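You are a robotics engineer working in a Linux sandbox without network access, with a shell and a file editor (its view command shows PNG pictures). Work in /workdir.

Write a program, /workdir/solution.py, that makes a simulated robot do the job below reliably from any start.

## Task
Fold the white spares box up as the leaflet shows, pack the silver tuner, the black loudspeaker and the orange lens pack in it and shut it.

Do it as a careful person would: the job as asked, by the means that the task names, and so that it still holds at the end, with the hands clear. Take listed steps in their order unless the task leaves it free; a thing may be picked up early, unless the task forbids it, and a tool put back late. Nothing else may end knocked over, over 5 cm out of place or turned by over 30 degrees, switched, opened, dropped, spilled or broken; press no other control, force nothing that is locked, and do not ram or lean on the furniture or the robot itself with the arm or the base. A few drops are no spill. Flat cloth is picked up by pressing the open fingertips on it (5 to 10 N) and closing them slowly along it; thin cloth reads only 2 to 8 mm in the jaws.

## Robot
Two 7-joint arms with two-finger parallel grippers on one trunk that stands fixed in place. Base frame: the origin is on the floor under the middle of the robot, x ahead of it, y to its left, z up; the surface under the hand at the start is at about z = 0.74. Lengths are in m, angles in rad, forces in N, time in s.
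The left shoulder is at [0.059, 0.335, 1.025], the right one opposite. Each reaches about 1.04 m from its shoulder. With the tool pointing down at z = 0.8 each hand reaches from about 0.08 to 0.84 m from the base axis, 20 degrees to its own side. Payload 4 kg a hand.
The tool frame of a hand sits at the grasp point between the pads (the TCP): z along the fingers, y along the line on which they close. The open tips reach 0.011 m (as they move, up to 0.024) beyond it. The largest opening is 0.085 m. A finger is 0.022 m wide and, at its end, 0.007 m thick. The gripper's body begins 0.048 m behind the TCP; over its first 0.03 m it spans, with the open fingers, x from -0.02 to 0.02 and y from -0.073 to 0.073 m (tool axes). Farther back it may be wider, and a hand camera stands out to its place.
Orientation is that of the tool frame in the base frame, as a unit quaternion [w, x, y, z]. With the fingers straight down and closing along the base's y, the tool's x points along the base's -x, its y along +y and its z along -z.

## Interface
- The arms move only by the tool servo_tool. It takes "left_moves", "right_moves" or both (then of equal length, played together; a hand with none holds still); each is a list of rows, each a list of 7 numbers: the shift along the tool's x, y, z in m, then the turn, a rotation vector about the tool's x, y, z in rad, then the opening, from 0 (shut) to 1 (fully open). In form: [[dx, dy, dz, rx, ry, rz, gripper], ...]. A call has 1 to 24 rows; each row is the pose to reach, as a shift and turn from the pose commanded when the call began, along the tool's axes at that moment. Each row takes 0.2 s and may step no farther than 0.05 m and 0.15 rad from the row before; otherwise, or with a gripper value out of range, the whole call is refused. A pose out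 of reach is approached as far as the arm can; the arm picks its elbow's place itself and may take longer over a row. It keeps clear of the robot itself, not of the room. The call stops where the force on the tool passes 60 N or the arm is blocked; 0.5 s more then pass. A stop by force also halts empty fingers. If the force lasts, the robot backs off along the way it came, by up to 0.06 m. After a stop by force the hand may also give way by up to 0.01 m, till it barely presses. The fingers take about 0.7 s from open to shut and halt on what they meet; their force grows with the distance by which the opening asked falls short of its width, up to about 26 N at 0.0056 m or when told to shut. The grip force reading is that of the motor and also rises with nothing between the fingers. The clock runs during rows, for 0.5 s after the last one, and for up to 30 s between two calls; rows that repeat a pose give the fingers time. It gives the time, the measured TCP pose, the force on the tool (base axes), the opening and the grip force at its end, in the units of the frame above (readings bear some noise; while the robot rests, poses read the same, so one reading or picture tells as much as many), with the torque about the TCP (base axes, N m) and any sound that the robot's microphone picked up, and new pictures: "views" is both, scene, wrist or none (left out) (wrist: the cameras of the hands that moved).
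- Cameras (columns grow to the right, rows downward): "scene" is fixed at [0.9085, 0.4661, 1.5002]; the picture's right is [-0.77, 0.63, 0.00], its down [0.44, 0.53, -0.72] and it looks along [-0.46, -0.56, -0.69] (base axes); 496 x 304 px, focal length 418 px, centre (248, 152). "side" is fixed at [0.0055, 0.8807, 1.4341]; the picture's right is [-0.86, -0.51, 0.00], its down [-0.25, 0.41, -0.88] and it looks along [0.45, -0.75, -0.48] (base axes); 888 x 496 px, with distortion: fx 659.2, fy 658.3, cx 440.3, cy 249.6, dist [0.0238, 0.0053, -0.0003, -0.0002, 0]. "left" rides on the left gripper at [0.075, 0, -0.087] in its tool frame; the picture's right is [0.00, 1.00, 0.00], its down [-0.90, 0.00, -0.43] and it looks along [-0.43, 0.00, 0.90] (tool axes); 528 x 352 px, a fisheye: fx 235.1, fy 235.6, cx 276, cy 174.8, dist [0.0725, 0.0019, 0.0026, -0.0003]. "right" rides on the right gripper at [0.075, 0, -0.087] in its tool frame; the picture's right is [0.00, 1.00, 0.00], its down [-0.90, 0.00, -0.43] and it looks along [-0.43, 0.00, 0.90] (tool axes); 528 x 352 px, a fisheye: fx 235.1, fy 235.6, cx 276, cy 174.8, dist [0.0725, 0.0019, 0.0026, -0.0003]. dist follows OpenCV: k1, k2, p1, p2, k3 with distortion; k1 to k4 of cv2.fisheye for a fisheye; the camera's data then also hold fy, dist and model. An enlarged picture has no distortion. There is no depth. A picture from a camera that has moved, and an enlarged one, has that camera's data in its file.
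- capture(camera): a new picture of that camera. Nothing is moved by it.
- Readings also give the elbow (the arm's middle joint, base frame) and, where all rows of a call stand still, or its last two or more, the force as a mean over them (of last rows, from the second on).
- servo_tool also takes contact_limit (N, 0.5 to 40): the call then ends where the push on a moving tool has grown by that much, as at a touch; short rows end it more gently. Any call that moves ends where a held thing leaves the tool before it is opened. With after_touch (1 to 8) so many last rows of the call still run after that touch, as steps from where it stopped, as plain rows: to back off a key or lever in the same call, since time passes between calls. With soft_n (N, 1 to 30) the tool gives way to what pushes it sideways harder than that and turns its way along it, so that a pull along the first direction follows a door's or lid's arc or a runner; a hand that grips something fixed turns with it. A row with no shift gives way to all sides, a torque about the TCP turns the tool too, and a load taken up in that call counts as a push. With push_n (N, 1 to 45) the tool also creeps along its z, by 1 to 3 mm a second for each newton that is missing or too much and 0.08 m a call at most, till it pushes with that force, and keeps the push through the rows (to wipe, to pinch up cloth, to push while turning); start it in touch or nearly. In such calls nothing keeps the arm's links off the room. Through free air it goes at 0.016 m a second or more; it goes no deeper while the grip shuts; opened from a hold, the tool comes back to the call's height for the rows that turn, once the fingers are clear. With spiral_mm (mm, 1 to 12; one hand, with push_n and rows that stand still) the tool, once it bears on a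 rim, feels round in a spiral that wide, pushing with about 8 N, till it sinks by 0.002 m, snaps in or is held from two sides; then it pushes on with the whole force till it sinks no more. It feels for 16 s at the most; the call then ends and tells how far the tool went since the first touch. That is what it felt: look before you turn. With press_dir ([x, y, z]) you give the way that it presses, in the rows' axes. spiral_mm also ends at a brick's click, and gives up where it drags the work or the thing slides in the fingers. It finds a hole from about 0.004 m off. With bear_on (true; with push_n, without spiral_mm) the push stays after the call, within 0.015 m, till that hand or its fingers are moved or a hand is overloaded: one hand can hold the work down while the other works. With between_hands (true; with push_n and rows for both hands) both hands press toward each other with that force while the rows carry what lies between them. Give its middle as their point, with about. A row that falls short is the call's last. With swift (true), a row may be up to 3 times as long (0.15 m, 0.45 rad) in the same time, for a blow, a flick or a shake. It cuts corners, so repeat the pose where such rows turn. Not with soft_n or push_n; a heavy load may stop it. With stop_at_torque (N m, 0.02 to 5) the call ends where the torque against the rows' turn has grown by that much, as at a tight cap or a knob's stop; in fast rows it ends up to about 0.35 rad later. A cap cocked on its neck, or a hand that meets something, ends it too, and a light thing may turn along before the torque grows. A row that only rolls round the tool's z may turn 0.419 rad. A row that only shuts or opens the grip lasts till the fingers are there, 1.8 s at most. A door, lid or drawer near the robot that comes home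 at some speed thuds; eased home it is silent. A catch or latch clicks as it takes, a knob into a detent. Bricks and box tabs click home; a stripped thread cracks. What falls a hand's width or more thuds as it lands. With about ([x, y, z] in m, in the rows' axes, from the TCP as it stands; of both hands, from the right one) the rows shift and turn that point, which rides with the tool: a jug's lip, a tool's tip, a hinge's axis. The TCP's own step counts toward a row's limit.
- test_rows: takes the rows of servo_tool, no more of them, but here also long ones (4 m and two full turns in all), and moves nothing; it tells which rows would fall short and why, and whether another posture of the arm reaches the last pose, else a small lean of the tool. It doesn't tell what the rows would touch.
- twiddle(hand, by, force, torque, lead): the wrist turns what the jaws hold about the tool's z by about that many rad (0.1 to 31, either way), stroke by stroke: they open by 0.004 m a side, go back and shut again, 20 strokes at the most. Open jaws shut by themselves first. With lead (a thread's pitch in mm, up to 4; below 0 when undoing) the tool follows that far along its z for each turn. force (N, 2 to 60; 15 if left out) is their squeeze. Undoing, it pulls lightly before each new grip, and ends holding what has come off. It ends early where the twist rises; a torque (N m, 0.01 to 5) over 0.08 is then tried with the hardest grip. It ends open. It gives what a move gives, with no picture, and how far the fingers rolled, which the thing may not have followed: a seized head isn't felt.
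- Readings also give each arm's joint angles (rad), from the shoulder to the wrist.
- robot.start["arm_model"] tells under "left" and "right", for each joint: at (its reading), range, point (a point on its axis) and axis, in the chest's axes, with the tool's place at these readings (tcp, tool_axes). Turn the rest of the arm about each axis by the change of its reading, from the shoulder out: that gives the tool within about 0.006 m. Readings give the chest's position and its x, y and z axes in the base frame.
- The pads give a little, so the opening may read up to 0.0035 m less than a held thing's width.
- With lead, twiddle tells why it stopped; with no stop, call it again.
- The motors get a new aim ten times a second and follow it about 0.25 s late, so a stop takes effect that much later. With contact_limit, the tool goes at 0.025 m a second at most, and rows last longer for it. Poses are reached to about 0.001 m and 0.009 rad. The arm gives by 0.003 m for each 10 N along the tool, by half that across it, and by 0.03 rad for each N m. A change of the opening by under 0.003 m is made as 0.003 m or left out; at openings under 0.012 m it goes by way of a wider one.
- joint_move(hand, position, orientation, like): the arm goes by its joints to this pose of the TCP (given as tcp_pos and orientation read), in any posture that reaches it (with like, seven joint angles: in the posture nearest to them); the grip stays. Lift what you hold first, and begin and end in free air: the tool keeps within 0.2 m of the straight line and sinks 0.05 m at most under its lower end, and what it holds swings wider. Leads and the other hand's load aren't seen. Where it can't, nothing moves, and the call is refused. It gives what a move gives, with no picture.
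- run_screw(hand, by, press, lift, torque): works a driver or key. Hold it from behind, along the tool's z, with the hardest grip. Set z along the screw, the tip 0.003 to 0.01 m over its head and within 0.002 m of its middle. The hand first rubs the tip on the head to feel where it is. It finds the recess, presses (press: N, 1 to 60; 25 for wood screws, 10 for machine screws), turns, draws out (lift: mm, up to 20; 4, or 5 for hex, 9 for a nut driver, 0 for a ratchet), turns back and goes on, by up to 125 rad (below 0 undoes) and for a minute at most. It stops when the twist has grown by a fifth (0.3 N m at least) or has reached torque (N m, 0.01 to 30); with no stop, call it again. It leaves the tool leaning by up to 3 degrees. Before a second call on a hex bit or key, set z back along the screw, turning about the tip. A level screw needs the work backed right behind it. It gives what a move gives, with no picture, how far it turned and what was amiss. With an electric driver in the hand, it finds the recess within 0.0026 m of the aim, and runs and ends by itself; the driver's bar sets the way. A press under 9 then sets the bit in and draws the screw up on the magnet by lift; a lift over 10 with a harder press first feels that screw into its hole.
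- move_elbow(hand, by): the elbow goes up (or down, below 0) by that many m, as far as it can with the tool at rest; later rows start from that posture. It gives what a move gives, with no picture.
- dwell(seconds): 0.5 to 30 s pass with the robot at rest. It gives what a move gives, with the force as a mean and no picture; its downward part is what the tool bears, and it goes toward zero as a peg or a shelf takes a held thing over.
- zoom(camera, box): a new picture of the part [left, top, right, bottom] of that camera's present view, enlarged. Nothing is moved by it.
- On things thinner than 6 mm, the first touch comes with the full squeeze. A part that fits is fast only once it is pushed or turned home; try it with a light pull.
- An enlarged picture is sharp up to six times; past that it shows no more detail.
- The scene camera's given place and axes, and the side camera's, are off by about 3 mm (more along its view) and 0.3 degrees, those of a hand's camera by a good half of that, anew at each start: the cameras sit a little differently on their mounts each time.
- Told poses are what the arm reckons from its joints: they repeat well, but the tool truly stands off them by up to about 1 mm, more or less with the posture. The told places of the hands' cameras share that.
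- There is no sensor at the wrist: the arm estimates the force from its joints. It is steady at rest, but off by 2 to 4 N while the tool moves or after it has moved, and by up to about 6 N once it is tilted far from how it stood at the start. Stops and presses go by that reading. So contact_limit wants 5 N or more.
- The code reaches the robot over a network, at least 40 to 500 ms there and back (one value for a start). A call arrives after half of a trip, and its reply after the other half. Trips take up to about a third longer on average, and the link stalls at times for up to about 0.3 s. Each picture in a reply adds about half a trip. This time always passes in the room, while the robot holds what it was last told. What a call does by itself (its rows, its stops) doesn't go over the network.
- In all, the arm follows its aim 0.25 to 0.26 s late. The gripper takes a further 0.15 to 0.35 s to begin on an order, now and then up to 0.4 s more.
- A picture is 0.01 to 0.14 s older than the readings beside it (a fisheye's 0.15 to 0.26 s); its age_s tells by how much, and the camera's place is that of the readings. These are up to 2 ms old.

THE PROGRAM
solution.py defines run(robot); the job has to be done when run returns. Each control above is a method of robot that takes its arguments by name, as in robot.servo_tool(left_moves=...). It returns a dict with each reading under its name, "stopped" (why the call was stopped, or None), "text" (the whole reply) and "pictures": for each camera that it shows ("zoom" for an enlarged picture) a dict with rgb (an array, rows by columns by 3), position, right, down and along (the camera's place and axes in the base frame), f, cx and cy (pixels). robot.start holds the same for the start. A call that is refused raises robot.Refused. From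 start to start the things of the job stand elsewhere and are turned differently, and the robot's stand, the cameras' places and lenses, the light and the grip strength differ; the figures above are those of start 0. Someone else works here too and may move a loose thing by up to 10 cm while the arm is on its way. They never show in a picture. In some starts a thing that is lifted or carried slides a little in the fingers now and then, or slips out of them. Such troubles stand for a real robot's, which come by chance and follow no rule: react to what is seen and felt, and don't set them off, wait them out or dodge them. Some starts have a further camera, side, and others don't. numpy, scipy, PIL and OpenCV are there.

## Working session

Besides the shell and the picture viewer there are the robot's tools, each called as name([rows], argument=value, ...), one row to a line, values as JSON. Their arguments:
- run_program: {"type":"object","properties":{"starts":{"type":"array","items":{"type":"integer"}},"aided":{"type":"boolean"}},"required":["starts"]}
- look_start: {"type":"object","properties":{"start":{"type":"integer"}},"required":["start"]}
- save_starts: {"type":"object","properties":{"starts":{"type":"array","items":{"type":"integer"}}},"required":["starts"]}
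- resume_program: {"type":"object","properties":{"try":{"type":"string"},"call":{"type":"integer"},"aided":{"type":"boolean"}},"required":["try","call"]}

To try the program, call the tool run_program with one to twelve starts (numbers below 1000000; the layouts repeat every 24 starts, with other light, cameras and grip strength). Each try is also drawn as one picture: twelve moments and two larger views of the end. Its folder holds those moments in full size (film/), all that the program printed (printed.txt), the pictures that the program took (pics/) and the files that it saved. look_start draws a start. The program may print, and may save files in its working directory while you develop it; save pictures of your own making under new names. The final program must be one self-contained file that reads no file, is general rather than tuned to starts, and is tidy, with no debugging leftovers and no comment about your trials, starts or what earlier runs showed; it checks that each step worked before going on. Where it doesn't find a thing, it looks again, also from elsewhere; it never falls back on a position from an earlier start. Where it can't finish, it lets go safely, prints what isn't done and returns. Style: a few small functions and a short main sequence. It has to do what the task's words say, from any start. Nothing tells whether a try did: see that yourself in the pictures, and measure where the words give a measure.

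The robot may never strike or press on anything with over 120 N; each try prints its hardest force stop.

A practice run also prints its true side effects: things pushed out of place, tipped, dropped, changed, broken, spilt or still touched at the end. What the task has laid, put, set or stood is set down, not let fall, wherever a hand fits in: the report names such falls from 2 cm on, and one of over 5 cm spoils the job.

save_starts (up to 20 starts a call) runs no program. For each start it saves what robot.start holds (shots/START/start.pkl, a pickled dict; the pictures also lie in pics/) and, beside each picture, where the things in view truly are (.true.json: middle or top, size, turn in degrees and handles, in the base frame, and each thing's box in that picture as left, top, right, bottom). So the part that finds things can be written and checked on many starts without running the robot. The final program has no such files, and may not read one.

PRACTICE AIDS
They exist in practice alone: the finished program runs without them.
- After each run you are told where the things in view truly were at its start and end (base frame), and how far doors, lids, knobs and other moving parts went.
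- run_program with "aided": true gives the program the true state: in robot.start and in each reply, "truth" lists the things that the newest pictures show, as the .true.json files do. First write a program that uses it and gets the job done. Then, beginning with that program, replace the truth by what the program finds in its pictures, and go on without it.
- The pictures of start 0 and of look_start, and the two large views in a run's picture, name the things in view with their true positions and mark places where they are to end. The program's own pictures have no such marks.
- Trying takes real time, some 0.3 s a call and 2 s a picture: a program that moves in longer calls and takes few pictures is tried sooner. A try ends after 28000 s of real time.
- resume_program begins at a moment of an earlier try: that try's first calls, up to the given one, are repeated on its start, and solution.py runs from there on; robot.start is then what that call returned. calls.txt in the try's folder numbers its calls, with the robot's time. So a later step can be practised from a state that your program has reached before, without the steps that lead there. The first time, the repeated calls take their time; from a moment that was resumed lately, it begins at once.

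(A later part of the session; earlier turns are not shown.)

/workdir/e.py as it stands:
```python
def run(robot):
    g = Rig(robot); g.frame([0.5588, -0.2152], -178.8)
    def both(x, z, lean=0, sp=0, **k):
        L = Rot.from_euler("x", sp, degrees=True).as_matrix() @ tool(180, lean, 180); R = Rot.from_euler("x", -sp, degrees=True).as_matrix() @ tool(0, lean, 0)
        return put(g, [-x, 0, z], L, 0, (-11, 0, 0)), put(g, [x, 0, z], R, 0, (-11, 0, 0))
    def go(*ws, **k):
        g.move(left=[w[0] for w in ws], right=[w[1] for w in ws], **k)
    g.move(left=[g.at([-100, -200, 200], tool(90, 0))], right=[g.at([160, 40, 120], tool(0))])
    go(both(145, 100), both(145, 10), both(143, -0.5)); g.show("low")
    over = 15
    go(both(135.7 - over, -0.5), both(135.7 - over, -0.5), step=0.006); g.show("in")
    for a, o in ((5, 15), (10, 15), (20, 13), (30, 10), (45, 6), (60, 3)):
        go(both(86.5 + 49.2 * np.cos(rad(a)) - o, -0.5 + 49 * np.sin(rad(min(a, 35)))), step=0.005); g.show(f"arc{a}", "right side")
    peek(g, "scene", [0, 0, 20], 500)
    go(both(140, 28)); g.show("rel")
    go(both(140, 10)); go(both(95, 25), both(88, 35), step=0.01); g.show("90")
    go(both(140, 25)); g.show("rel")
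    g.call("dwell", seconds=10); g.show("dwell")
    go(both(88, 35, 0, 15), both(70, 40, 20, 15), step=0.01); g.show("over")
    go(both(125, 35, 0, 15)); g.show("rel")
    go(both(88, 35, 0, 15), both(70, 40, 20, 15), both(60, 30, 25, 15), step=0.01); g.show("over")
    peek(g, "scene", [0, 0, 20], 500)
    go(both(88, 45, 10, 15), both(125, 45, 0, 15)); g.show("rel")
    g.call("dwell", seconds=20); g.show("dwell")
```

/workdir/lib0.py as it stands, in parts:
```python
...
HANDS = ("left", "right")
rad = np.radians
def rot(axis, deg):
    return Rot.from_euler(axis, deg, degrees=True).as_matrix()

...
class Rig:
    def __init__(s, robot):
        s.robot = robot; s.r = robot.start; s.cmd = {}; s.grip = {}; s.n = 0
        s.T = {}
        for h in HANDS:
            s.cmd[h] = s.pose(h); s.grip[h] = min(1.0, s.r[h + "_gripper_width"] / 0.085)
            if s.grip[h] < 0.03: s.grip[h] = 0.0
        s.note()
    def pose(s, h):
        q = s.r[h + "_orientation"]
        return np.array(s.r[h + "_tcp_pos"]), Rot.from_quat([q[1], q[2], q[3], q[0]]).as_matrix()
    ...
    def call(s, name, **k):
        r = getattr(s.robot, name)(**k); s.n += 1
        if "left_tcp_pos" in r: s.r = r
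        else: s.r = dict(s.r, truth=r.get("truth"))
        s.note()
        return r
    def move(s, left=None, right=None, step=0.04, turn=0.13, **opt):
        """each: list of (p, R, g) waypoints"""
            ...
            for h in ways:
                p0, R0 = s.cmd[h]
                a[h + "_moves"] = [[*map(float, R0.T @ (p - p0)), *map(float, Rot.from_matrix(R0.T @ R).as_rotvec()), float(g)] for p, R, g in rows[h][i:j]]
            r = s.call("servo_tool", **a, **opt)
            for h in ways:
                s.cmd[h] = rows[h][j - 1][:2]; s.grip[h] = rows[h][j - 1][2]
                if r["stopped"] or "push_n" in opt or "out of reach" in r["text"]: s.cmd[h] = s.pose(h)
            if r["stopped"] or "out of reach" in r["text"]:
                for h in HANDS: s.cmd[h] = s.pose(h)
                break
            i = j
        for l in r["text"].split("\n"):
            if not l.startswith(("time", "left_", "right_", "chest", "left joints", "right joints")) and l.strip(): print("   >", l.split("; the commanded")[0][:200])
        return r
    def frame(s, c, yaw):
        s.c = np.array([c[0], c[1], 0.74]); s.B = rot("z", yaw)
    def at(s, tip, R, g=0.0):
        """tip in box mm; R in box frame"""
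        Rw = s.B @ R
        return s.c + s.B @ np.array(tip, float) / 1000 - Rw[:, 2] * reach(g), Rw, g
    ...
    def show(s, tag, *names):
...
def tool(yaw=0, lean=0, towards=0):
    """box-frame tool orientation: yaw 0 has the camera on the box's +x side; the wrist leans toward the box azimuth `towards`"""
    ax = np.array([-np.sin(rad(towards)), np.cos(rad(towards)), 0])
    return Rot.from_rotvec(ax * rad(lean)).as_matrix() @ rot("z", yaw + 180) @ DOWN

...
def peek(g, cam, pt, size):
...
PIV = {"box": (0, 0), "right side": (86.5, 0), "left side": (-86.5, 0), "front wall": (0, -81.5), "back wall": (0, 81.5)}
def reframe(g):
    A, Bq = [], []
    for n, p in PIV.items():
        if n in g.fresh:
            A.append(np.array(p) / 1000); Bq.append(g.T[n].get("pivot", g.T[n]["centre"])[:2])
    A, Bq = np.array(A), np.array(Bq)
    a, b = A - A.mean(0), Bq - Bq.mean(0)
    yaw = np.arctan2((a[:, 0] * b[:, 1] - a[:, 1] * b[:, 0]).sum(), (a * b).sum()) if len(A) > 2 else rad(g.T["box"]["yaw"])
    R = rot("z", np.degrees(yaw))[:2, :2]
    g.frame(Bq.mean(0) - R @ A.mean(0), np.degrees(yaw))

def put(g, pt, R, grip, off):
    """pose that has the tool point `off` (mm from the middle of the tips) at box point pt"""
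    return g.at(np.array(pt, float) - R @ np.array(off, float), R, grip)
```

run_program(starts=[0], aided=true)

```text
start 0: the program ran to its end; ended at 56 s after 21 calls; force stops 0; side effects: none; picture: runs/014_start0/film.png
truly, at the start (base frame, m): white spares box middle [0.559, -0.215, 0.741], turned -179.0 degrees; silver tuner middle [0.513, 0.183, 0.748], turned 106.0 degrees; white spares box inside top [0.559, -0.217, 0.743], turned -179.0 degrees; black loudspeaker middle [0.691, 0.078, 0.749], turned -34.0 degrees; orange lens pack middle [0.531, 0.071, 0.75], turned 28.0 degrees; white spares box right back ear middle [0.45, -0.323, 0.741], turned to 0.0 degrees (shut 90.0, open 0.0); white spares box right side middle [0.448, -0.217, 0.741], turned to 0.0 degrees (shut 90.0, open 0.0); white spares box back wall middle [0.561, -0.321, 0.741], turned to -0.0 degrees (shut 90.0, open 0.0); white spares box right lid wing middle [0.462, -0.428, 0.741], turned to 0.0 degrees (shut 90.0, open 0.0); black panel frame middle [0.516, 0.365, 0.744], turned -90.0 degrees; white spares box lid middle [0.563, -0.422, 0.741], turned to 0.0 degrees (shut 90.0, open 0.0); white spares box right front ear middle [0.446, -0.11, 0.741], turned to -0.0 degrees (shut 90.0, open 0.0); white spares box front wall middle [0.557, -0.109, 0.741], turned to -0.0 degrees (shut 90.0, open 0.0); white spares box left back ear middle [0.672, -0.319, 0.741], turned to 0.0 degrees (shut 90.0, open 0.0); white spares box left side middle [0.67, -0.213, 0.741], turned to 0.0 degrees (shut 90.0, open 0.0); small diffuser middle [0.696, 0.355, 0.761], turned -90.0 degrees
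truly, at the end (base frame, m): white spares box middle [0.559, -0.215, 0.741], turned -179.0 degrees; silver tuner middle [0.513, 0.183, 0.748], turned 106.0 degrees; white spares box inside top [0.559, -0.217, 0.743], turned -179.0 degrees; black loudspeaker middle [0.691, 0.078, 0.749], turned -34.0 degrees; orange lens pack middle [0.531, 0.071, 0.75], turned 28.0 degrees; white spares box right side middle [0.448, -0.217, 0.741], turned to 0.0 degrees (shut 90.0, open 0.0); white spares box left front ear middle [0.668, -0.105, 0.741], turned to -0.0 degrees (shut 90.0, open 0.0); white spares box right back ear middle [0.45, -0.323, 0.741], turned to 0.0 degrees (shut 90.0, open 0.0); white spares box right front ear middle [0.446, -0.11, 0.741], turned to -0.0 degrees (shut 90.0, open 0.0); white spares box left side middle [0.67, -0.213, 0.741], turned to 0.0 degrees (shut 90.0, open 0.0); white spares box front wall middle [0.557, -0.109, 0.741], turned to -0.0 degrees (shut 90.0, open 0.0); white spares box wall top middle [0.556, -0.081, 0.741], turned to -0.0 degrees (shut 90.0, open 0.0); white spares box inner wall middle [0.556, -0.054, 0.741], turned to 0.0 degrees (shut 90.0, open 0.0); white spares box back wall middle [0.561, -0.321, 0.741], turned to -0.0 degrees (shut 90.0, open 0.0); white spares box right lid wing middle [0.462, -0.428, 0.741], turned to 0.0 degrees (shut 90.0, open 0.0); white spares box left back ear middle [0.672, -0.319, 0.741], turned to 0.0 degrees (shut 90.0, open 0.0)
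truly, parts that move: white spares box right back ear turns from 90 (shut) to 0 (open) degrees: 0 at the start, 0 to 0 on the way, 0 at the end; white spares box right side turns from 90 (shut) to 0 (open) degrees: 0 at the start, 0 to 0 on the way, 0 at the end; white spares box back wall turns from 90 (shut) to 0 (open) degrees: -0 at the start, -0 to -0 on the way, -0 at the end; white spares box right lid wing turns from 90 (shut) to 0 (open) degrees: 0 at the start, 0 to 0 on the way, 0 at the end; white spares box lid turns from 90 (shut) to 0 (open) degrees: 0 at the start, 0 to 0 on the way, 0 at the end; white spares box right front ear turns from 90 (shut) to 0 (open) degrees: -0 at the start, -0 to -0 on the way, -0 at the end; white spares box front wall turns from 90 (shut) to 0 (open) degrees: -0 at the start, -0 to -0 on the way, -0 at the end; white spares box left back ear turns from 90 (shut) to 0 (open) degrees: 0 at the start, 0 to 0 on the way, 0 at the end
F[0, 1, 0] R[147.4, 21.7, 76.2] F[-1, 1, 2] box[0, 0, 1] y-179 t0 RS=0 
   > left hand out of reach, approached as far as the arm can: row 3 (row 3: joint 4 at its end (1 is at the shoulder); short by 0.006 m and 0.035 rad)
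[9] 16s arc60: L[-103.7, -128.0, 127.9] F[0, 1, -1] R[145.8, 19.5, 71.7] F[-2, 1, 0] box[0, 0, 1] y-179 t0 RS=0 
   > left hand out of reach, approached as far as the arm can: row 1 (row 1: joint 4 at its end (1 is at the shoulder); short by 0.018 m and 0.105 rad)
[11] 17s rel: L[-103.6, -125.5, 125.9] F[0, 0, 0] R[146.6, 17.4, 66.5] F[-2, 2, 0] box[0, 0, 1] y-179 t0 
   > left hand out of reach, approached as far as the arm can: row 1 (row 1: joint 4 at its end (1 is at the shoulder); short by 0.017 m and 0.087 rad)
   > left hand out of reach, approached as far as the arm can: row 2 (row 2: joint 4 at its end (1 is at the shoulder); short by 0.011 m and 0.052 rad)
[13] 19s 90: L[-102.8, -116.1, 114.8] F[1, 1, -1] R[141.3, 13.5, 55.1] F[0, 1, 0] box[0, 0, 1] y-179 t0 
   > left hand out of reach, approached as far as the arm can: row 1 (row 1: joint 4 at its end (1 is at the shoulder); short by 0.019 m and 0.105 rad)
[14] 20s rel: L[-103.4, -114.0, 112.3] F[1, 1, -1] R[142.4, 11.1, 50.5] F[-1, 2, 1] box[0, 0, 1] y-179 t0 
[15] 31s dwell: L[-103.4, -114.0, 112.3] F[1, 1, -1] R[142.3, 11.2, 50.7] F[-1, 2, 1] box[0, 0, 1] y-179 t0 
   > left hand out of reach, approached as far as the arm can: row 2 (row 2: joint 4 at its end (1 is at the shoulder); short by 0.01 m and 0.07 rad)
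[16] 32s over: L[-101.8, -106.9, 106.9] F[1, 0, -1] R[136.6, 9.9, 48.7] F[-1, -1, 0] box[0, 0, 1] y-179 t0 
   > left hand out of reach, approached as far as the arm can: row 1 (row 1: joint 4 at its end (1 is at the shoulder); short by 0.011 m and 0.052 rad)
[17] 34s rel: L[-102.4, -99.9, 100.9] F[0, 1, 0] R[136.4, 8.9, 46.3] F[-2, 0, 0] box[0, 0, 1] y-179 t0 
   > left hand out of reach, approached as far as the arm can: row 2 (row 2: joint 4 at its end (1 is at the shoulder); short by 0.009 m and 0.052 rad)
[18] 35s over: L[-100.7, -91.6, 94.8] F[0, 1, 0] R[130.1, 6.6, 44.4] F[0, 1, 0] box[0, 0, 1] y-179 t0 
   > left hand out of reach, approached as far as the arm can: row 1 (row 1: joint 4 at its end (1 is at the shoulder); short by 0.014 m and 0.087 rad)
[20] 36s rel: L[-99.8, -89.3, 92.9] F[0, 1, 0] R[124.9, 5.2, 44.3] F[-1, 0, 1] box[0, 0, 1] y-179 t0 
[21] 56s dwell: L[-100.1, -89.3, 93.2] F[0, 1, 0] R[124.9, 5.2, 44.2] F[-1, 0, 1] box[0, 0, 1] y-179 t0
```

```bash
cd /workdir
python3 - <<'E'
s=open('e.py').read()
s=s.replace("g.frame([0.5588, -0.2152], -178.8)","reframe(g)")
s=s.replace("""L = Rot.from_euler("x", sp, degrees=True).as_matrix() @ tool(180, lean, 180); R = Rot.from_euler("x", -sp, degrees=True).as_matrix() @ tool(0, lean, 0)
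        return put(g, [-x, 0, z], L, 0, (-11, 0, 0)), put(g, [x, 0, z], R, 0, (-11, 0, 0))""","""L = rot("x", sp) @ tool(0, lean, 0); R = rot("x", -sp) @ tool(180, lean, 180)
        return put(g, [x, 0, z], L, 0, (-11, 0, 0)), put(g, [-x, 0, z], R, 0, (-11, 0, 0))""")
s=s.replace("g.move(left=[g.at([-100, -200, 200], tool(90, 0))], right=[g.at([160, 40, 120], tool(0))])","g.move(left=[g.at([150, -100, 200], tool(0, 0))], right=[g.at([-140, 40, 200], tool(-90))])")
open('e.py','w').write(s)
s=open('lib0.py').read()
s=s.replace("""                for h in HANDS: s.cmd[h] = s.pose(h)
""","""                for h in HANDS: s.cmd[h] = s.pose(h)
                if "out of reach" in r["text"] and s.strict: raise RuntimeError([l for l in r["text"].split("\\n") if "out of reach" in l])
""").replace("s.T = {}","s.T = {}; s.strict = True")
open('lib0.py','w').write(s)
E
cat lib0.py e.py > solution.py
```

```text
(no output)
```

run_program(starts=[4], aided=true)

```text
start 4: the program ran to its end; ended at 62 s after 22 calls; force stops 0; side effects: none; picture: runs/015_start4/film.png
truly, at the start (base frame, m): white spares box middle [0.526, -0.114, 0.741], turned 152.0 degrees; silver tuner middle [0.684, 0.224, 0.748], turned -95.0 degrees; white spares box inside top [0.525, -0.116, 0.743], turned 152.0 degrees; black loudspeaker middle [0.485, 0.15, 0.749], turned -88.0 degrees; orange lens pack middle [0.567, 0.155, 0.75], turned -45.0 degrees; black panel frame middle [0.466, 0.415, 0.744], turned -90.0 degrees; white spares box right side middle [0.428, -0.062, 0.741], turned to 0.0 degrees (shut 90.0, open 0.0); white spares box right back ear middle [0.378, -0.155, 0.741], turned to 0.0 degrees (shut 90.0, open 0.0); white spares box back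 wall middle [0.475, -0.208, 0.741], turned to -0.0 degrees (shut 90.0, open 0.0); small diffuser middle [0.646, 0.405, 0.761], turned -90.0 degrees; plate rest middle [0.646, 0.405, 0.75], turned -90.0 degrees; white spares box right front ear middle [0.479, 0.033, 0.741], turned to -0.0 degrees (shut 90.0, open 0.0); white spares box front wall middle [0.576, -0.021, 0.741], turned to -0.0 degrees (shut 90.0, open 0.0); white spares box right lid wing middle [0.337, -0.252, 0.741], turned to 0.0 degrees (shut 90.0, open 0.0); white spares box lid middle [0.428, -0.297, 0.741], turned to 0.0 degrees (shut 90.0, open 0.0); white spares box left side middle [0.624, -0.167, 0.741], turned to 0.0 degrees (shut 90.0, open 0.0)
truly, at the end (base frame, m): white spares box middle [0.532, -0.12, 0.741], turned 151.0 degrees; silver tuner middle [0.684, 0.224, 0.748], turned -95.0 degrees; white spares box inside top [0.531, -0.122, 0.743], turned 151.0 degrees; black loudspeaker middle [0.485, 0.15, 0.749], turned -88.0 degrees; orange lens pack middle [0.567, 0.155, 0.75], turned -45.0 degrees; white spares box left side middle [0.629, -0.173, 0.746], turned to 10.5 degrees (shut 90.0, open 0.0); white spares box right side middle [0.435, -0.067, 0.746], turned to 11.1 degrees (shut 90.0, open 0.0); white spares box left back ear middle [0.578, -0.266, 0.746], turned to 0.0 degrees (shut 90.0, open 0.0); white spares box right front ear middle [0.486, 0.027, 0.746], turned to 0.1 degrees (shut 90.0, open 0.0); white spares box left front ear middle [0.68, -0.079, 0.746], turned to 0.0 degrees (shut 90.0, open 0.0); white spares box right back ear middle [0.384, -0.16, 0.746], turned to 0.1 degrees (shut 90.0, open 0.0); white spares box back wall middle [0.481, -0.213,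 0.741], turned to -0.0 degrees (shut 90.0, open 0.0); white spares box front wall middle [0.583, -0.027, 0.742], turned to 0.1 degrees (shut 90.0, open 0.0); white spares box wall top middle [0.596, -0.002, 0.742], turned to -0.0 degrees (shut 90.0, open 0.0); white spares box inner wall middle [0.609, 0.022, 0.742], turned to -0.0 degrees (shut 90.0, open 0.0); white spares box left lid wing middle [0.52, -0.353, 0.742], turned to 0.0 degrees (shut 90.0, open 0.0)
truly, parts that move: white spares box right side turns from 90 (shut) to 0 (open) degrees: 0 at the start, 0 to 31.4 on the way, 11.1 at the end; white spares box right back ear turns from 90 (shut) to 0 (open) degrees: 0 at the start, 0 to 0.1 on the way, 0.1 at the end; white spares box back wall turns from 90 (shut) to 0 (open) degrees: -0 at the start, -0.6 to 1.2 on the way, -0 at the end; white spares box right front ear turns from 90 (shut) to 0 (open) degrees: -0 at the start, -0 to 0.1 on the way, 0.1 at the end; white spares box front wall turns from 90 (shut) to 0 (open) degrees: -0 at the start, -0 to 0.2 on the way, 0.1 at the end; white spares box right lid wing turns from 90 (shut) to 0 (open) degrees: 0 at the start, 0 to 0.4 on the way, 0.4 at the end; white spares box lid turns from 90 (shut) to 0 (open) degrees: 0 at the start, 0 to 0 on the way, 0 at the end; white spares box left side turns from 90 (shut) to 0 (open) degrees: 0 at the start, 0 to 15.2 on the way, 10.5 at the end
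[3] 9s low: L[154.3, 0.8, -0.4] F[1, 1, 2] R[-153.6, 0.6, -0.5] F[-1, 3, 2] box[0, 0, 1] y152 t0 
[4] 10s in: L[144.6, 1.0, -0.1] F[23, -1, 6] R[-147.6, 3.6, 4.2] F[-18, 1, 1] box[-1, 2, 3] y151 t1 
[5] 11s arc5: L[144.7, 1.2, -0.0] F[21, 1, -2] R[-147.5, 3.6, 8.1] F[-19, 3, 2] box[-1, 2, 5] y151 t2 RS=1 
[6] 12s arc10: L[144.6, 1.7, 3.3] F[22, -1, -3] R[-147.4, 3.8, 12.5] F[-20, 3, 1] box[-1, 2, 6] y151 t2 RS=4 LS=4 
[7] 13s arc20: L[143.7, 2.3, 12.3] F[18, 1, -1] R[-145.3, 3.4, 20.6] F[-18, 2, 1] box[-1, 2, 6] y152 t2 RS=14 LS=14 
[8] 14s arc30: L[140.5, 1.8, 22.8] F[17, 1, 1] R[-143.2, 3.0, 27.8] F[-17, 2, 1] box[0, 2, 8] y152 t4 RS=31 LS=15 
[9] 15s arc45: L[126.4, 0.1, 27.7] F[1, 1, 1] R[-126.1, 0.7, 26.7] F[1, 2, 2] box[-9, 2, 1] y151 t0 RS=11 LS=14 
[10] 17s arc60: L[119.0, 0.1, 28.3] F[0, 0, -1] R[-119.5, 0.4, 27.1] F[0, 2, 0] box[-9, 2, 1] y151 t0 RS=11 LS=14 
[12] 18s rel: L[150.9, 0.5, 29.0] F[-1, 2, -1] R[-151.0, 1.3, 27.4] F[1, 2, 1] box[-9, 2, 1] y151 t0 RS=11 LS=14 
[14] 21s 90: L[99.2, 0.4, 35.9] F[0, 2, -2] R[-98.8, -0.0, 34.8] F[1, 2, 0] box[-8, 2, 1] y151 t0 RS=11 LS=10 
[15] 22s rel: L[150.7, -0.1, 25.8] F[0, 0, 1] R[-150.6, 1.0, 24.0] F[2, 2, 1] box[-8, 2, 1] y151 t0 RS=11 LS=10 
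[16] 32s dwell: L[150.6, 0.0, 25.6] F[0, 1, 1] R[-150.4, 0.9, 24.3] F[2, 2, 1] box[-8, 2, 1] y151 t0 RS=11 LS=10 
[17] 35s over: L[80.4, 0.7, 37.4] F[0, 1, 1] R[-80.4, -0.8, 35.7] F[1, 0, 0] box[-8, 2, 1] y151 t0 RS=11 LS=10 
[18] 36s rel: L[135.5, 0.6, 36.3] F[-2, 0, 1] R[-136.1, 1.1, 34.9] F[1, 1, 0] box[-8, 2, 1] y151 t0 RS=11 LS=10 
[19] 39s over: L[70.2, 1.6, 25.9] F[-1, 0, -2] R[-70.0, -0.6, 24.9] F[0, 1, 0] box[-8, 2, 1] y151 t0 RS=11 LS=10 
[21] 41s rel: L[136.1, -0.1, 45.6] F[-1, -1, 2] R[-135.8, 0.3, 44.7] F[1, 1, -2] box[-8, 2, 1] y151 t0 RS=11 LS=10 
[22] 62s dwell: L[136.0, 0.1, 45.2] F[-1, 0, 2] R[-135.7, 0.1, 44.7] F[1, 2, -2] box[-8, 2, 1] y151 t0 RS=11 LS=10
```

```bash
cd /workdir
cat > e.py <<'E'
def run(robot):
    g = Rig(robot); reframe(g)
    def both(x, z, lean=0, sp=0, **k):
        L = rot("x", sp) @ tool(0, lean, 0); R = rot("x", -sp) @ tool(180, lean, 180)
        return put(g, [x, 0, z], L, 0, (-11, 0, 0)), put(g, [-x, 0, z], R, 0, (-11, 0, 0))
    def go(*ws, **k):
        g.move(left=[w[0] for w in ws], right=[w[1] for w in ws], **k)
    go(both(145, 28), both(143, 0.5)); g.show("low")
    for a, o, z in ((11, 7, 0), (20, 7, 6), (30, 6, 12), (45, 4, 20), (60, 2, 26)):
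        go(both(86.5 + 49.2 * np.cos(rad(a)) - o, z), step=0.005); g.show(f"arc{a}", "right side")
    go(both(140, 20)); g.show("rel")
    go(both(125, 15), both(88, 30), step=0.01); g.show("90")
    peek(g, "scene", [0, 0, 20], 500)
    go(both(130, 25)); g.show("rel")
    g.call("dwell", seconds=10); g.show("dwell")
    go(both(88, 35, 0, 10), both(72, 40, 10, 10), step=0.01); g.show("over")
    go(both(115, 35, 0, 10)); g.show("rel")
    go(both(88, 35, 0, 15), both(70, 40, 20, 15), both(60, 30, 25, 15), step=0.01); g.show("over")
    peek(g, "scene", [0, 0, 20], 500)
    go(both(88, 45, 10, 15), both(115, 45, 0, 15)); g.show("rel")
    g.call("dwell", seconds=20); g.show("dwell")
E
cat lib0.py e.py > solution.py
```

```text
(no output)
```

resume_program(try="015_start4", call=12, aided=true)

```text
start 4: the program ran to its end; ended at 69 s after 18 calls; force stops 0; side effects: none; picture: runs/016_start4/film.png
truly, at the start (base frame, m): white spares box middle [0.526, -0.114, 0.741], turned 152.0 degrees; silver tuner middle [0.684, 0.224, 0.748], turned -95.0 degrees; white spares box inside top [0.525, -0.116, 0.743], turned 152.0 degrees; black loudspeaker middle [0.485, 0.15, 0.749], turned -88.0 degrees; orange lens pack middle [0.567, 0.155, 0.75], turned -45.0 degrees; black panel frame middle [0.466, 0.415, 0.744], turned -90.0 degrees; white spares box right side middle [0.428, -0.062, 0.741], turned to 0.0 degrees (shut 90.0, open 0.0); white spares box right back ear middle [0.378, -0.155, 0.741], turned to 0.0 degrees (shut 90.0, open 0.0); white spares box back wall middle [0.475, -0.208, 0.741], turned to -0.0 degrees (shut 90.0, open 0.0); small diffuser middle [0.646, 0.405, 0.761], turned -90.0 degrees; plate rest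 middle [0.646, 0.405, 0.75], turned -90.0 degrees; white spares box right front ear middle [0.479, 0.033, 0.741], turned to -0.0 degrees (shut 90.0, open 0.0); white spares box front wall middle [0.576, -0.021, 0.741], turned to -0.0 degrees (shut 90.0, open 0.0); white spares box right lid wing middle [0.337, -0.252, 0.741], turned to 0.0 degrees (shut 90.0, open 0.0); white spares box lid middle [0.428, -0.297, 0.741], turned to 0.0 degrees (shut 90.0, open 0.0); white spares box left side middle [0.624, -0.167, 0.741], turned to 0.0 degrees (shut 90.0, open 0.0)
truly, at the end (base frame, m): white spares box middle [0.487, -0.108, 0.742], turned 160.0 degrees; silver tuner middle [0.684, 0.224, 0.748], turned -95.0 degrees; white spares box inside top [0.486, -0.11, 0.743], turned 160.0 degrees; black loudspeaker middle [0.485, 0.15, 0.749], turned -88.0 degrees; orange lens pack middle [0.567, 0.155, 0.75], turned -45.0 degrees; white spares box right side middle [0.383, -0.071, 0.75], turned to 19.1 degrees (shut 90.0, open 0.0); white spares box left side middle [0.58, -0.142, 0.763], turned to 59.2 degrees (shut 90.0, open 0.0); white spares box right front ear middle [0.42, 0.03, 0.75], turned to 0.0 degrees (shut 90.0, open 0.0); white spares box left back ear middle [0.544, -0.241, 0.763], turned to 0.0 degrees (shut 90.0, open 0.0); white spares box front wall middle [0.523, -0.008, 0.742], turned to 0.0 degrees (shut 90.0, open 0.0); white spares box wall top middle [0.532, 0.018, 0.742], turned to 0.0 degrees (shut 90.0, open 0.0); white spares box right back ear middle [0.348, -0.171, 0.75], turned to 0.1 degrees (shut 90.0, open 0.0); white spares box left front ear middle [0.616, -0.041, 0.763], turned to -0.0 degrees (shut 90.0, open 0.0); white spares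 box inner wall middle [0.541, 0.044, 0.742], turned to 0.0 degrees (shut 90.0, open 0.0); white spares box back wall middle [0.451, -0.208, 0.742], turned to -0.0 degrees (shut 90.0, open 0.0); white spares box left lid wing middle [0.51, -0.34, 0.742], turned to 0.1 degrees (shut 90.0, open 0.0)
truly, parts that move: white spares box right side turns from 90 (shut) to 0 (open) degrees: 0 at the start, 0 to 45.1 on the way, 19.1 at the end; white spares box right back ear turns from 90 (shut) to 0 (open) degrees: 0 at the start, 0 to 0.1 on the way, 0.1 at the end; white spares box back wall turns from 90 (shut) to 0 (open) degrees: -0 at the start, -0.6 to 1.2 on the way, -0 at the end; white spares box right front ear turns from 90 (shut) to 0 (open) degrees: -0 at the start, -0 to 0.1 on the way, 0 at the end; white spares box front wall turns from 90 (shut) to 0 (open) degrees: -0 at the start, -0.3 to 0.2 on the way, 0 at the end; white spares box right lid wing turns from 90 (shut) to 0 (open) degrees: 0 at the start, 0 to 0.4 on the way, 0.4 at the end; white spares box lid turns from 90 (shut) to 0 (open) degrees: 0 at the start, 0 to 0 on the way, 0 at the end; white spares box left side turns from 90 (shut) to 0 (open) degrees: 0 at the start, 0 to 69.9 on the way, 59.2 at the end
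[1] 19s low: L[154.4, -0.4, 0.1] F[0, 1, 0] R[-154.3, -0.6, 0.6] F[1, 3, -1] box[0, 0, 1] y151 t0 LS=14 RS=11 
[2] 20s arc11: L[144.2, 0.4, -0.7] F[12, 0, 4] R[-145.5, -0.2, 3.0] F[-8, 1, 1] box[-1, 0, 1] y151 t0 LS=17 RS=10 
[3] 21s arc20: L[143.1, 1.6, 4.3] F[10, 1, 0] R[-143.6, 0.1, 9.2] F[-8, 3, 0] box[-2, 1, 1] y152 t0 LS=24 RS=16 
[4] 22s arc30: L[140.3, 1.3, 10.3] F[11, 2, 0] R[-141.3, -0.0, 15.4] F[-9, 3, 2] box[-2, 1, 1] y151 t0 LS=32 RS=24 
[5] 23s arc45: L[134.8, 1.8, 18.3] F[10, 0, 1] R[-135.6, -0.6, 24.8] F[-8, 3, 3] box[-4, 1, 1] y152 t0 LS=46 RS=34 
[6] 24s arc60: L[124.1, 1.2, 25.3] F[7, 2, 2] R[-124.4, -1.3, 29.0] F[-4, 2, 3] box[-9, 1, 1] y152 t0 LS=70 RS=45 
[7] 26s rel: L[151.1, 1.1, 18.7] F[0, 0, 1] R[-151.3, -0.6, 20.1] F[1, 1, 1] box[-3, -1, 2] y152 t0 LS=32 RS=19 
[8] 28s 90: L[98.4, 0.3, 30.1] F[0, 3, 1] R[-99.6, -0.7, 30.0] F[0, 1, 0] box[21, 8, 1] y158 t0 LS=63 RS=19 
[10] 30s rel: L[140.8, -0.6, 24.7] F[-1, 2, 0] R[-141.2, -0.2, 25.1] F[1, 1, 1] box[22, 8, 2] y158 t0 LS=59 RS=19 
[11] 40s dwell: L[140.7, -0.3, 24.6] F[-1, 2, 0] R[-140.8, -0.3, 25.3] F[1, 1, 0] box[22, 8, 2] y158 t0 LS=59 RS=19 
[12] 42s over: L[82.3, 0.7, 38.5] F[-1, 1, -2] R[-83.7, -0.8, 39.0] F[-1, 2, 0] box[40, 10, 2] y159 t0 LS=59 RS=19 
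[13] 43s rel: L[126.3, -0.0, 34.7] F[-2, 0, -1] R[-126.5, -0.8, 36.2] F[1, 3, -1] box[40, 10, 2] y159 t0 LS=59 RS=19 
[14] 46s over: L[70.4, 1.6, 24.9] F[-1, -1, -1] R[-70.4, -1.4, 25.4] F[0, 3, 0] box[46, 11, 2] y160 t0 LS=59 RS=19 
[16] 48s rel: L[125.7, 0.4, 45.0] F[-1, 0, 0] R[-126.2, -0.8, 45.5] F[1, 1, 0] box[46, 11, 2] y160 t0 LS=59 RS=19 
[17] 68s dwell: L[125.5, 0.0, 44.6] F[-1, 0, 0] R[-126.0, -0.9, 45.3] F[1, 1, 0] box[46, 11, 2] y160 t0 LS=59 RS=19
```

```bash
cd /workdir; cat > e.py <<'E'
def run(robot):
    g = Rig(robot); reframe(g)
    L = tool(90, 40, -60)
    g.move(left=[g.at([120, -20, 100], tool(0)), g.at([40, -20, 100], L), g.at([40, -20, 20], L), g.at([40, -22, -8], L)]); g.show("hold"); reframe(g)
    R = tool(180)
    def arc(a, r=36):
        a = rad(a)
        return put(g, [-86.5 - r * np.cos(a) - 1.5 * np.sin(a), 20, 1.4 + r * np.sin(a) - 1.5 * np.cos(a)], R, 0, (-11, 0, 0))
    g.move(right=[put(g, [-130, 20, 28], R, 0, (-11, 0, 0))])
    for top, wait in ((100, 0), (100, 15), (130, 0), (150, 0), (170, 0), (180, 0), (180, 15)):
        g.move(right=[arc(a) for a in list(range(50, top, 15)) + [top, top]]); g.show(f"to{top}")
        if wait: g.call("dwell", seconds=wait)
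        g.move(right=[arc(a) for a in list(range(50, top, 15))[::-1]]); g.show("  rel")
    g.call("dwell", seconds=25); g.show("dwell")
    peek(g, "scene", [0, 0, 20], 500)
E
cat lib0.py e.py > solution.py
```

```text
(no output)
```

resume_program(try="016_start4", call=28, aided=true)

```text
start 4: the program ran to its end; ended at 139 s after 21 calls; force stops 0; side effects: sb box is still touched; picture: runs/017_start4/film.png
truly, at the start (base frame, m): white spares box middle [0.526, -0.114, 0.741], turned 152.0 degrees; silver tuner middle [0.684, 0.224, 0.748], turned -95.0 degrees; white spares box inside top [0.525, -0.116, 0.743], turned 152.0 degrees; black loudspeaker middle [0.485, 0.15, 0.749], turned -88.0 degrees; orange lens pack middle [0.567, 0.155, 0.75], turned -45.0 degrees; black panel frame middle [0.466, 0.415, 0.744], turned -90.0 degrees; white spares box right side middle [0.428, -0.062, 0.741], turned to 0.0 degrees (shut 90.0, open 0.0); white spares box right back ear middle [0.378, -0.155, 0.741], turned to 0.0 degrees (shut 90.0, open 0.0); white spares box back wall middle [0.475, -0.208, 0.741], turned to -0.0 degrees (shut 90.0, open 0.0); small diffuser middle [0.646, 0.405, 0.761], turned -90.0 degrees; plate rest middle [0.646, 0.405, 0.75], turned -90.0 degrees; white spares box right front ear middle [0.479, 0.033, 0.741], turned to -0.0 degrees (shut 90.0, open 0.0); white spares box front wall middle [0.576, -0.021, 0.741], turned to -0.0 degrees (shut 90.0, open 0.0); white spares box right lid wing middle [0.337, -0.252, 0.741], turned to 0.0 degrees (shut 90.0, open 0.0); white spares box lid middle [0.428, -0.297, 0.741], turned to 0.0 degrees (shut 90.0, open 0.0); white spares box left side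 middle [0.624, -0.167, 0.741], turned to 0.0 degrees (shut 90.0, open 0.0)
truly, at the end (base frame, m): white spares box middle [0.489, -0.11, 0.741], turned 160.0 degrees; silver tuner middle [0.684, 0.224, 0.748], turned -95.0 degrees; white spares box inside top [0.488, -0.111, 0.743], turned 160.0 degrees; black loudspeaker middle [0.485, 0.15, 0.749], turned -88.0 degrees; orange lens pack middle [0.567, 0.155, 0.75], turned -45.0 degrees; white spares box left side middle [0.568, -0.138, 0.766], turned to 96.1 degrees (shut 90.0, open 0.0); white spares box right side middle [0.386, -0.072, 0.749], turned to 19.0 degrees (shut 90.0, open 0.0); white spares box left back ear middle [0.553, -0.237, 0.768], turned to -44.7 degrees (shut 90.0, open 0.0); white spares box front wall middle [0.525, -0.01, 0.742], turned to 0.0 degrees (shut 90.0, open 0.0); white spares box right front ear middle [0.422, 0.029, 0.749], turned to 0.0 degrees (shut 90.0, open 0.0); white spares box wall top middle [0.535, 0.016, 0.742], turned to 0.0 degrees (shut 90.0, open 0.0); white spares box left front ear middle [0.621, -0.052, 0.768], turned to -44.7 degrees (shut 90.0, open 0.0); white spares box inner wall middle [0.544, 0.042, 0.742], turned to -0.0 degrees (shut 90.0, open 0.0); white spares box back wall middle [0.453, -0.21, 0.742], turned to 0.2 degrees (shut 90.0, open 0.0); white spares box right back ear middle [0.35, -0.172, 0.749], turned to 0.0 degrees (shut 90.0, open 0.0); white spares box left lid wing middle [0.512, -0.342, 0.742], turned to 0.1 degrees (shut 90.0, open 0.0)
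truly, parts that move: white spares box right side turns from 90 (shut) to 0 (open) degrees: 0 at the start, 0 to 45.1 on the way, 19 at the end; white spares box right back ear turns from 90 (shut) to 0 (open) degrees: 0 at the start, 0 to 0.1 on the way, 0 at the end; white spares box back wall turns from 90 (shut) to 0 (open) degrees: -0 at the start, -0 to 0.2 on the way, 0.2 at the end; white spares box right front ear turns from 90 (shut) to 0 (open) degrees: -0 at the start, -0 to 0.1 on the way, 0 at the end; white spares box front wall turns from 90 (shut) to 0 (open) degrees: -0 at the start, -0.3 to 0.1 on the way, 0 at the end; white spares box right lid wing turns from 90 (shut) to 0 (open) degrees: 0 at the start, 0 to 0.4 on the way, 0.4 at the end; white spares box lid turns from 90 (shut) to 0 (open) degrees: 0 at the start, 0 to 0 on the way, 0 at the end; white spares box left side turns from 90 (shut) to 0 (open) degrees: 0 at the start, 0 to 160.7 on the way, 96.1 at the end
[1] 51s hold: L[39.3, -20.3, 8.4] F[7, -1, 32] R[-117.2, 5.0, 25.9] F[1, 2, 0] box[-1, 1, 1] y160 t0 LS=60 RS=19 
[3] 54s to100: L[39.8, -21.0, 8.4] F[6, 0, 31] R[-93.7, 20.0, 38.2] F[-2, 1, 0] box[0, 0, 1] y160 t0 LS=98 RS=19 
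[4] 56s   rel: L[39.8, -21.0, 8.4] F[6, -1, 32] R[-121.5, 19.3, 28.9] F[3, 1, 0] box[0, 0, 1] y160 t0 LS=62 RS=19 
[5] 58s to100: L[39.7, -20.9, 8.4] F[6, -1, 32] R[-93.4, 19.9, 38.2] F[-4, 3, -1] box[0, 0, 1] y160 t0 LS=99 RS=19 
[7] 74s   rel: L[39.5, -20.8, 8.3] F[5, -1, 32] R[-121.6, 19.7, 28.1] F[3, 2, 0] box[-1, 0, 1] y160 t0 LS=63 RS=19 
[8] 77s to130: L[39.4, -20.9, 8.3] F[5, -1, 32] R[-77.4, 19.6, 31.9] F[-4, 2, 3] box[-1, 0, 1] y160 t0 LS=126 RS=19 
[9] 78s   rel: L[39.4, -20.8, 8.3] F[5, 0, 32] R[-121.5, 19.3, 28.3] F[3, 2, 0] box[-1, 0, 1] y160 t0 LS=64 RS=19 
[10] 81s to150: L[39.3, -20.8, 8.3] F[5, 0, 32] R[-71.0, 19.4, 26.8] F[-4, 2, 7] box[-1, 0, 1] y160 t0 LS=138 RS=19 LBE=-6 LFE=-6 
[11] 83s   rel: L[39.3, -20.8, 8.3] F[5, 0, 32] R[-121.4, 19.5, 28.7] F[2, 2, -1] box[-1, 0, 1] y160 t0 LS=71 RS=19 
[12] 85s to170: L[39.2, -20.9, 8.3] F[5, 0, 31] R[-68.1, 19.8, 22.8] F[-4, 6, 21] box[-1, 0, 1] y160 t0 LS=145 RS=19 LBE=-21 LFE=-21 
[13] 87s   rel: L[39.1, -20.8, 8.3] F[5, 0, 32] R[-121.4, 20.1, 28.3] F[0, 1, 1] box[-1, 0, 1] y160 t0 LS=77 RS=19 LBE=-9 LFE=-9 
[14] 90s to180: L[39.0, -20.8, 8.3] F[4, 0, 31] R[-66.9, 19.9, 19.8] F[-1, 8, 29] box[-1, 0, 1] y160 t0 LS=150 RS=19 LBE=-38 LFE=-38 
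[15] 92s   rel: L[39.0, -20.8, 8.3] F[5, 0, 32] R[-121.5, 19.6, 29.2] F[2, 3, 0] box[-1, 0, 1] y160 t0 LS=83 RS=19 LBE=-26 LFE=-26 
[16] 95s to180: L[38.9, -20.8, 8.3] F[4, 0, 31] R[-63.4, 19.6, 14.4] F[-1, 7, 22] box[-1, 1, 1] y160 t0 LS=160 RS=19 LBE=-75 LFE=-75 
[18] 113s   rel: L[38.4, -21.1, 8.4] F[4, 0, 31] R[-121.3, 19.5, 28.4] F[1, 1, 1] box[-1, 0, 1] y160 t0 LS=96 RS=19 LBE=-45 LFE=-45 
[19] 139s dwell: L[37.3, -20.8, 8.5] F[3, 0, 31] R[-121.1, 19.7, 28.5] F[1, 2, 0] box[-2, 0, 1] y160 t0 LS=96 RS=19 LBE=-45 LFE=-45
```

```bash
cd /workdir
cat > ops.py <<'E'

def unit(az):
    return np.array([np.cos(rad(az)), np.sin(rad(az)), 0.0])
UP = np.array([0, 0, 1.0])
OTHER = {"left": "right", "right": "left"}
TIP = np.array([[x, y, 0.0] for x in (-11, 11) for y in (-7, 7)])

def touch(g, pt, R, push=(0, 0, 0)):
    """closed fingertips with their leading lowest edge at pt"""
    s = TIP @ R.T @ (np.array(push) - UP)
    w = np.exp((s - s.max()) / 1.0)
    return put(g, pt, R, 0, w @ TIP / w.sum())

def yaw_of(g, h):
    """unwrapped box-frame yaw of the camera side"""
    x = g.B.T @ g.cmd[h][1]
    z = -x[:, 2]; ax = np.cross(UP, z); n = np.linalg.norm(ax)
    U = Rot.from_rotvec(ax / max(n, 1e-9) * np.arcsin(min(n, 1))).as_matrix().T @ x
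    a = np.degrees(np.arctan2(U[1, 0], U[0, 0]))
    return wrap(h, a)

def wrap(h, a):
    return (a + 35) % 360 - 35 if h == "left" else (a - 35) % 360 + 35 - 360

def transit(g, h, pose, z=110):
    """waypoints: up, over (rolling the allowed way), down to pose"""
    p0, R0 = g.cmd[h]; p1, R1, grip = pose
    top = 0.74 + z / 1000 + 0.024
    a = np.array([p0[0], p0[1], max(p0[2], top)]); b = np.array([p1[0], p1[1], max(p1[2], top)])
    y0 = yaw_of(g, h); g.cmd[h] = (p1, R1); y1 = yaw_of(g, h); g.cmd[h] = (p0, R0)
    S0, S1 = R0 @ (g.B @ tool(y0)).T, R1 @ (g.B @ tool(y1)).T
    w0, w1 = Rot.from_matrix(S0).as_rotvec(), Rot.from_matrix(S1).as_rotvec()
    out = [(a, R0, g.grip[h])]
    for t in (0.25, 0.5, 0.75, 1):
        out.append((a + (b - a) * t, Rot.from_rotvec(w0 + (w1 - w0) * t).as_matrix() @ g.B @ tool(y0 + (y1 - y0) * t), grip))
    return out + [pose]

def park(g, h):
    s = 1 if h == "left" else -1
    return g.at([0, -s * 260, 150], tool(yaw_of(g, h)))

class Hold:
    def __init__(s, g, h, xy, towards, yaw, lean=40, depth=20):
        s.g, s.h, s.xy, s.R, s.depth = g, h, np.array([*xy, 0.0]), tool(yaw, lean, towards), depth
    def pose(s, shift=(0, 0, 0), z=None):
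        return touch(s.g, s.xy + shift + UP * (3 - s.depth if z is None else z), s.R)
    def press(s):
        s.g.move(**{s.h: [s.pose(z=4), s.pose(), s.pose()]}, step=0.02)

def both(g, h, ws, hold, hs, **k):
    return g.move(**{h: ws, hold.h: hs}, **k)

def lift_edge(g, h, hold, mid, az, length, R, name, over=9, top=36):
    """mid: point on the hinge line; az: outward direction"""
    n = unit(az); mid = np.array([*mid, 0.0])
    P = lambda r, z: touch(g, mid + n * r + UP * z, R, -n)
    g.move(**{h: [P(length + 8, 6), P(length + 7, -2)]}, step=0.01); g.show("low", name)
    c = hold.pose(n * over * 0.8)
    both(g, h, [P(length - over, -3), P(length - over, -3)], hold, [c, c], step=0.008); g.show("in", name)
    r = length - over
    ws = [P(r * np.cos(rad(a)), r * np.sin(rad(a))) for a in np.linspace(0, top, 5)[1:]]
    g.move(**{h: ws}, step=0.006); g.show("up", name)
    both(g, h, [P(length + 8, r * np.sin(rad(top)) - 4)], hold, [hold.pose()], step=0.01); g.show("rel", name)

def fold_over(g, h, hold, mid, az, length, R, name, to, r=36):
    n = unit(az); mid = np.array([*mid, 0.0])
    P = lambda r, z: touch(g, mid + n * r + UP * z, R, -n)
    ws = [P(length + 7, 0.5), P(length - 3, 0.5), P(length - 6, 6), P(length - 10, 13), P(length - 18, 19)]
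    g.move(**{h: ws}, step=0.008); g.show("p2", name)
    arc = [P(r * np.cos(rad(a)) + 1.5 * np.sin(rad(a)), 1.4 + r * np.sin(rad(a)) - 1.5 * np.cos(rad(a))) for a in np.linspace(50, to, 7)]
    g.move(**{h: arc + arc[-1:]}, step=0.012); g.show("over", name)
    g.move(**{h: arc[::-1][:4] + [P(30, 60)]}); g.show("rel", name)

def fold_ear(g, h, sx, sy, yaw0, yaw1, lean, towards, name, side=74, to=165, r=38, up=27):
    """sx, sy: which corner"""
    u = np.array([sx * np.cos(rad(side)), 0, np.sin(rad(side))])
    inw = np.array([-sx * np.sin(rad(side)), 0, np.cos(rad(side))])
    e = np.array([0, sy, 0.0]); o = np.array([sx * 86.5, sy * 78.3, 1.4])
    ws = []
    for a in [-25] + list(np.linspace(0, to, 10)):
        d = e * np.cos(rad(a)) + inw * np.sin(rad(a)); nrm = -e * np.sin(rad(a)) + inw * np.cos(rad(a))
        R = tool(yaw0 + (yaw1 - yaw0) * max(a, 0) / to, lean, towards)
        pt = o + u * up + d * r - nrm * 1.5
        body = np.vstack([TIP, [[x, y, -9] for x in (-7, 7) for y in (-15, 15)]]) @ R.T
        k = (body @ nrm).max()
        nh = nrm * [1, 1, 0]; nh /= nh @ nrm
        tip = pt - nh * k
        ws.append(g.at(tip, R))
    g.move(**{h: transit(g, h, ws[0], 80)})
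    g.move(**{h: ws[1:6]}, step=0.02); g.show("ear", name)
    g.move(**{h: ws[6:] + ws[-1:]}, step=0.02); g.show("ear", name)
    p, R, _ = ws[-2]
    g.move(**{h: [ws[-2], (p + UP * 0.06, R, 0)]}); g.show("rel", name)
E
cat > e.py <<'E'
def run(robot):
    g = Rig(robot); reframe(g)
    # near side: left works, right holds
    H = Hold(g, "right", (-25, 15), 110, -70); R = tool(0, 8, -90)
    g.move(right=transit(g, "right", H.pose(z=20)), left=transit(g, "left", touch(g, [146, 0, 20], R, (-1, 0, 0))))
    H.press(); g.show("hold")
    lift_edge(g, "left", H, (86.5, 0), 0, 49.2, R, "right side")
    fold_over(g, "left", H, (86.5, 0), 0, 49.2, R, "right side", 142)
    H2 = Hold(g, "left", (25, -15), -70, 110); R = tool(180, 8, 90); reframe(g)
    g.move(right=[H.pose(z=10), H.pose(z=90)])
    g.move(left=transit(g, "left", H2.pose(z=20)), right=transit(g, "right", touch(g, [-146, 0, 20], R, (1, 0, 0))))
    H2.press(); g.show("hold")
    lift_edge(g, "right", H2, (-86.5, 0), 180, 49.2, R, "left side")
    fold_over(g, "right", H2, (-86.5, 0), 180, 49.2, R, "left side", 142)
    peek(g, "scene", [0, 0, 20], 500)
E
cat lib0.py ops.py e.py > solution.py
```

```text
(no output)
```

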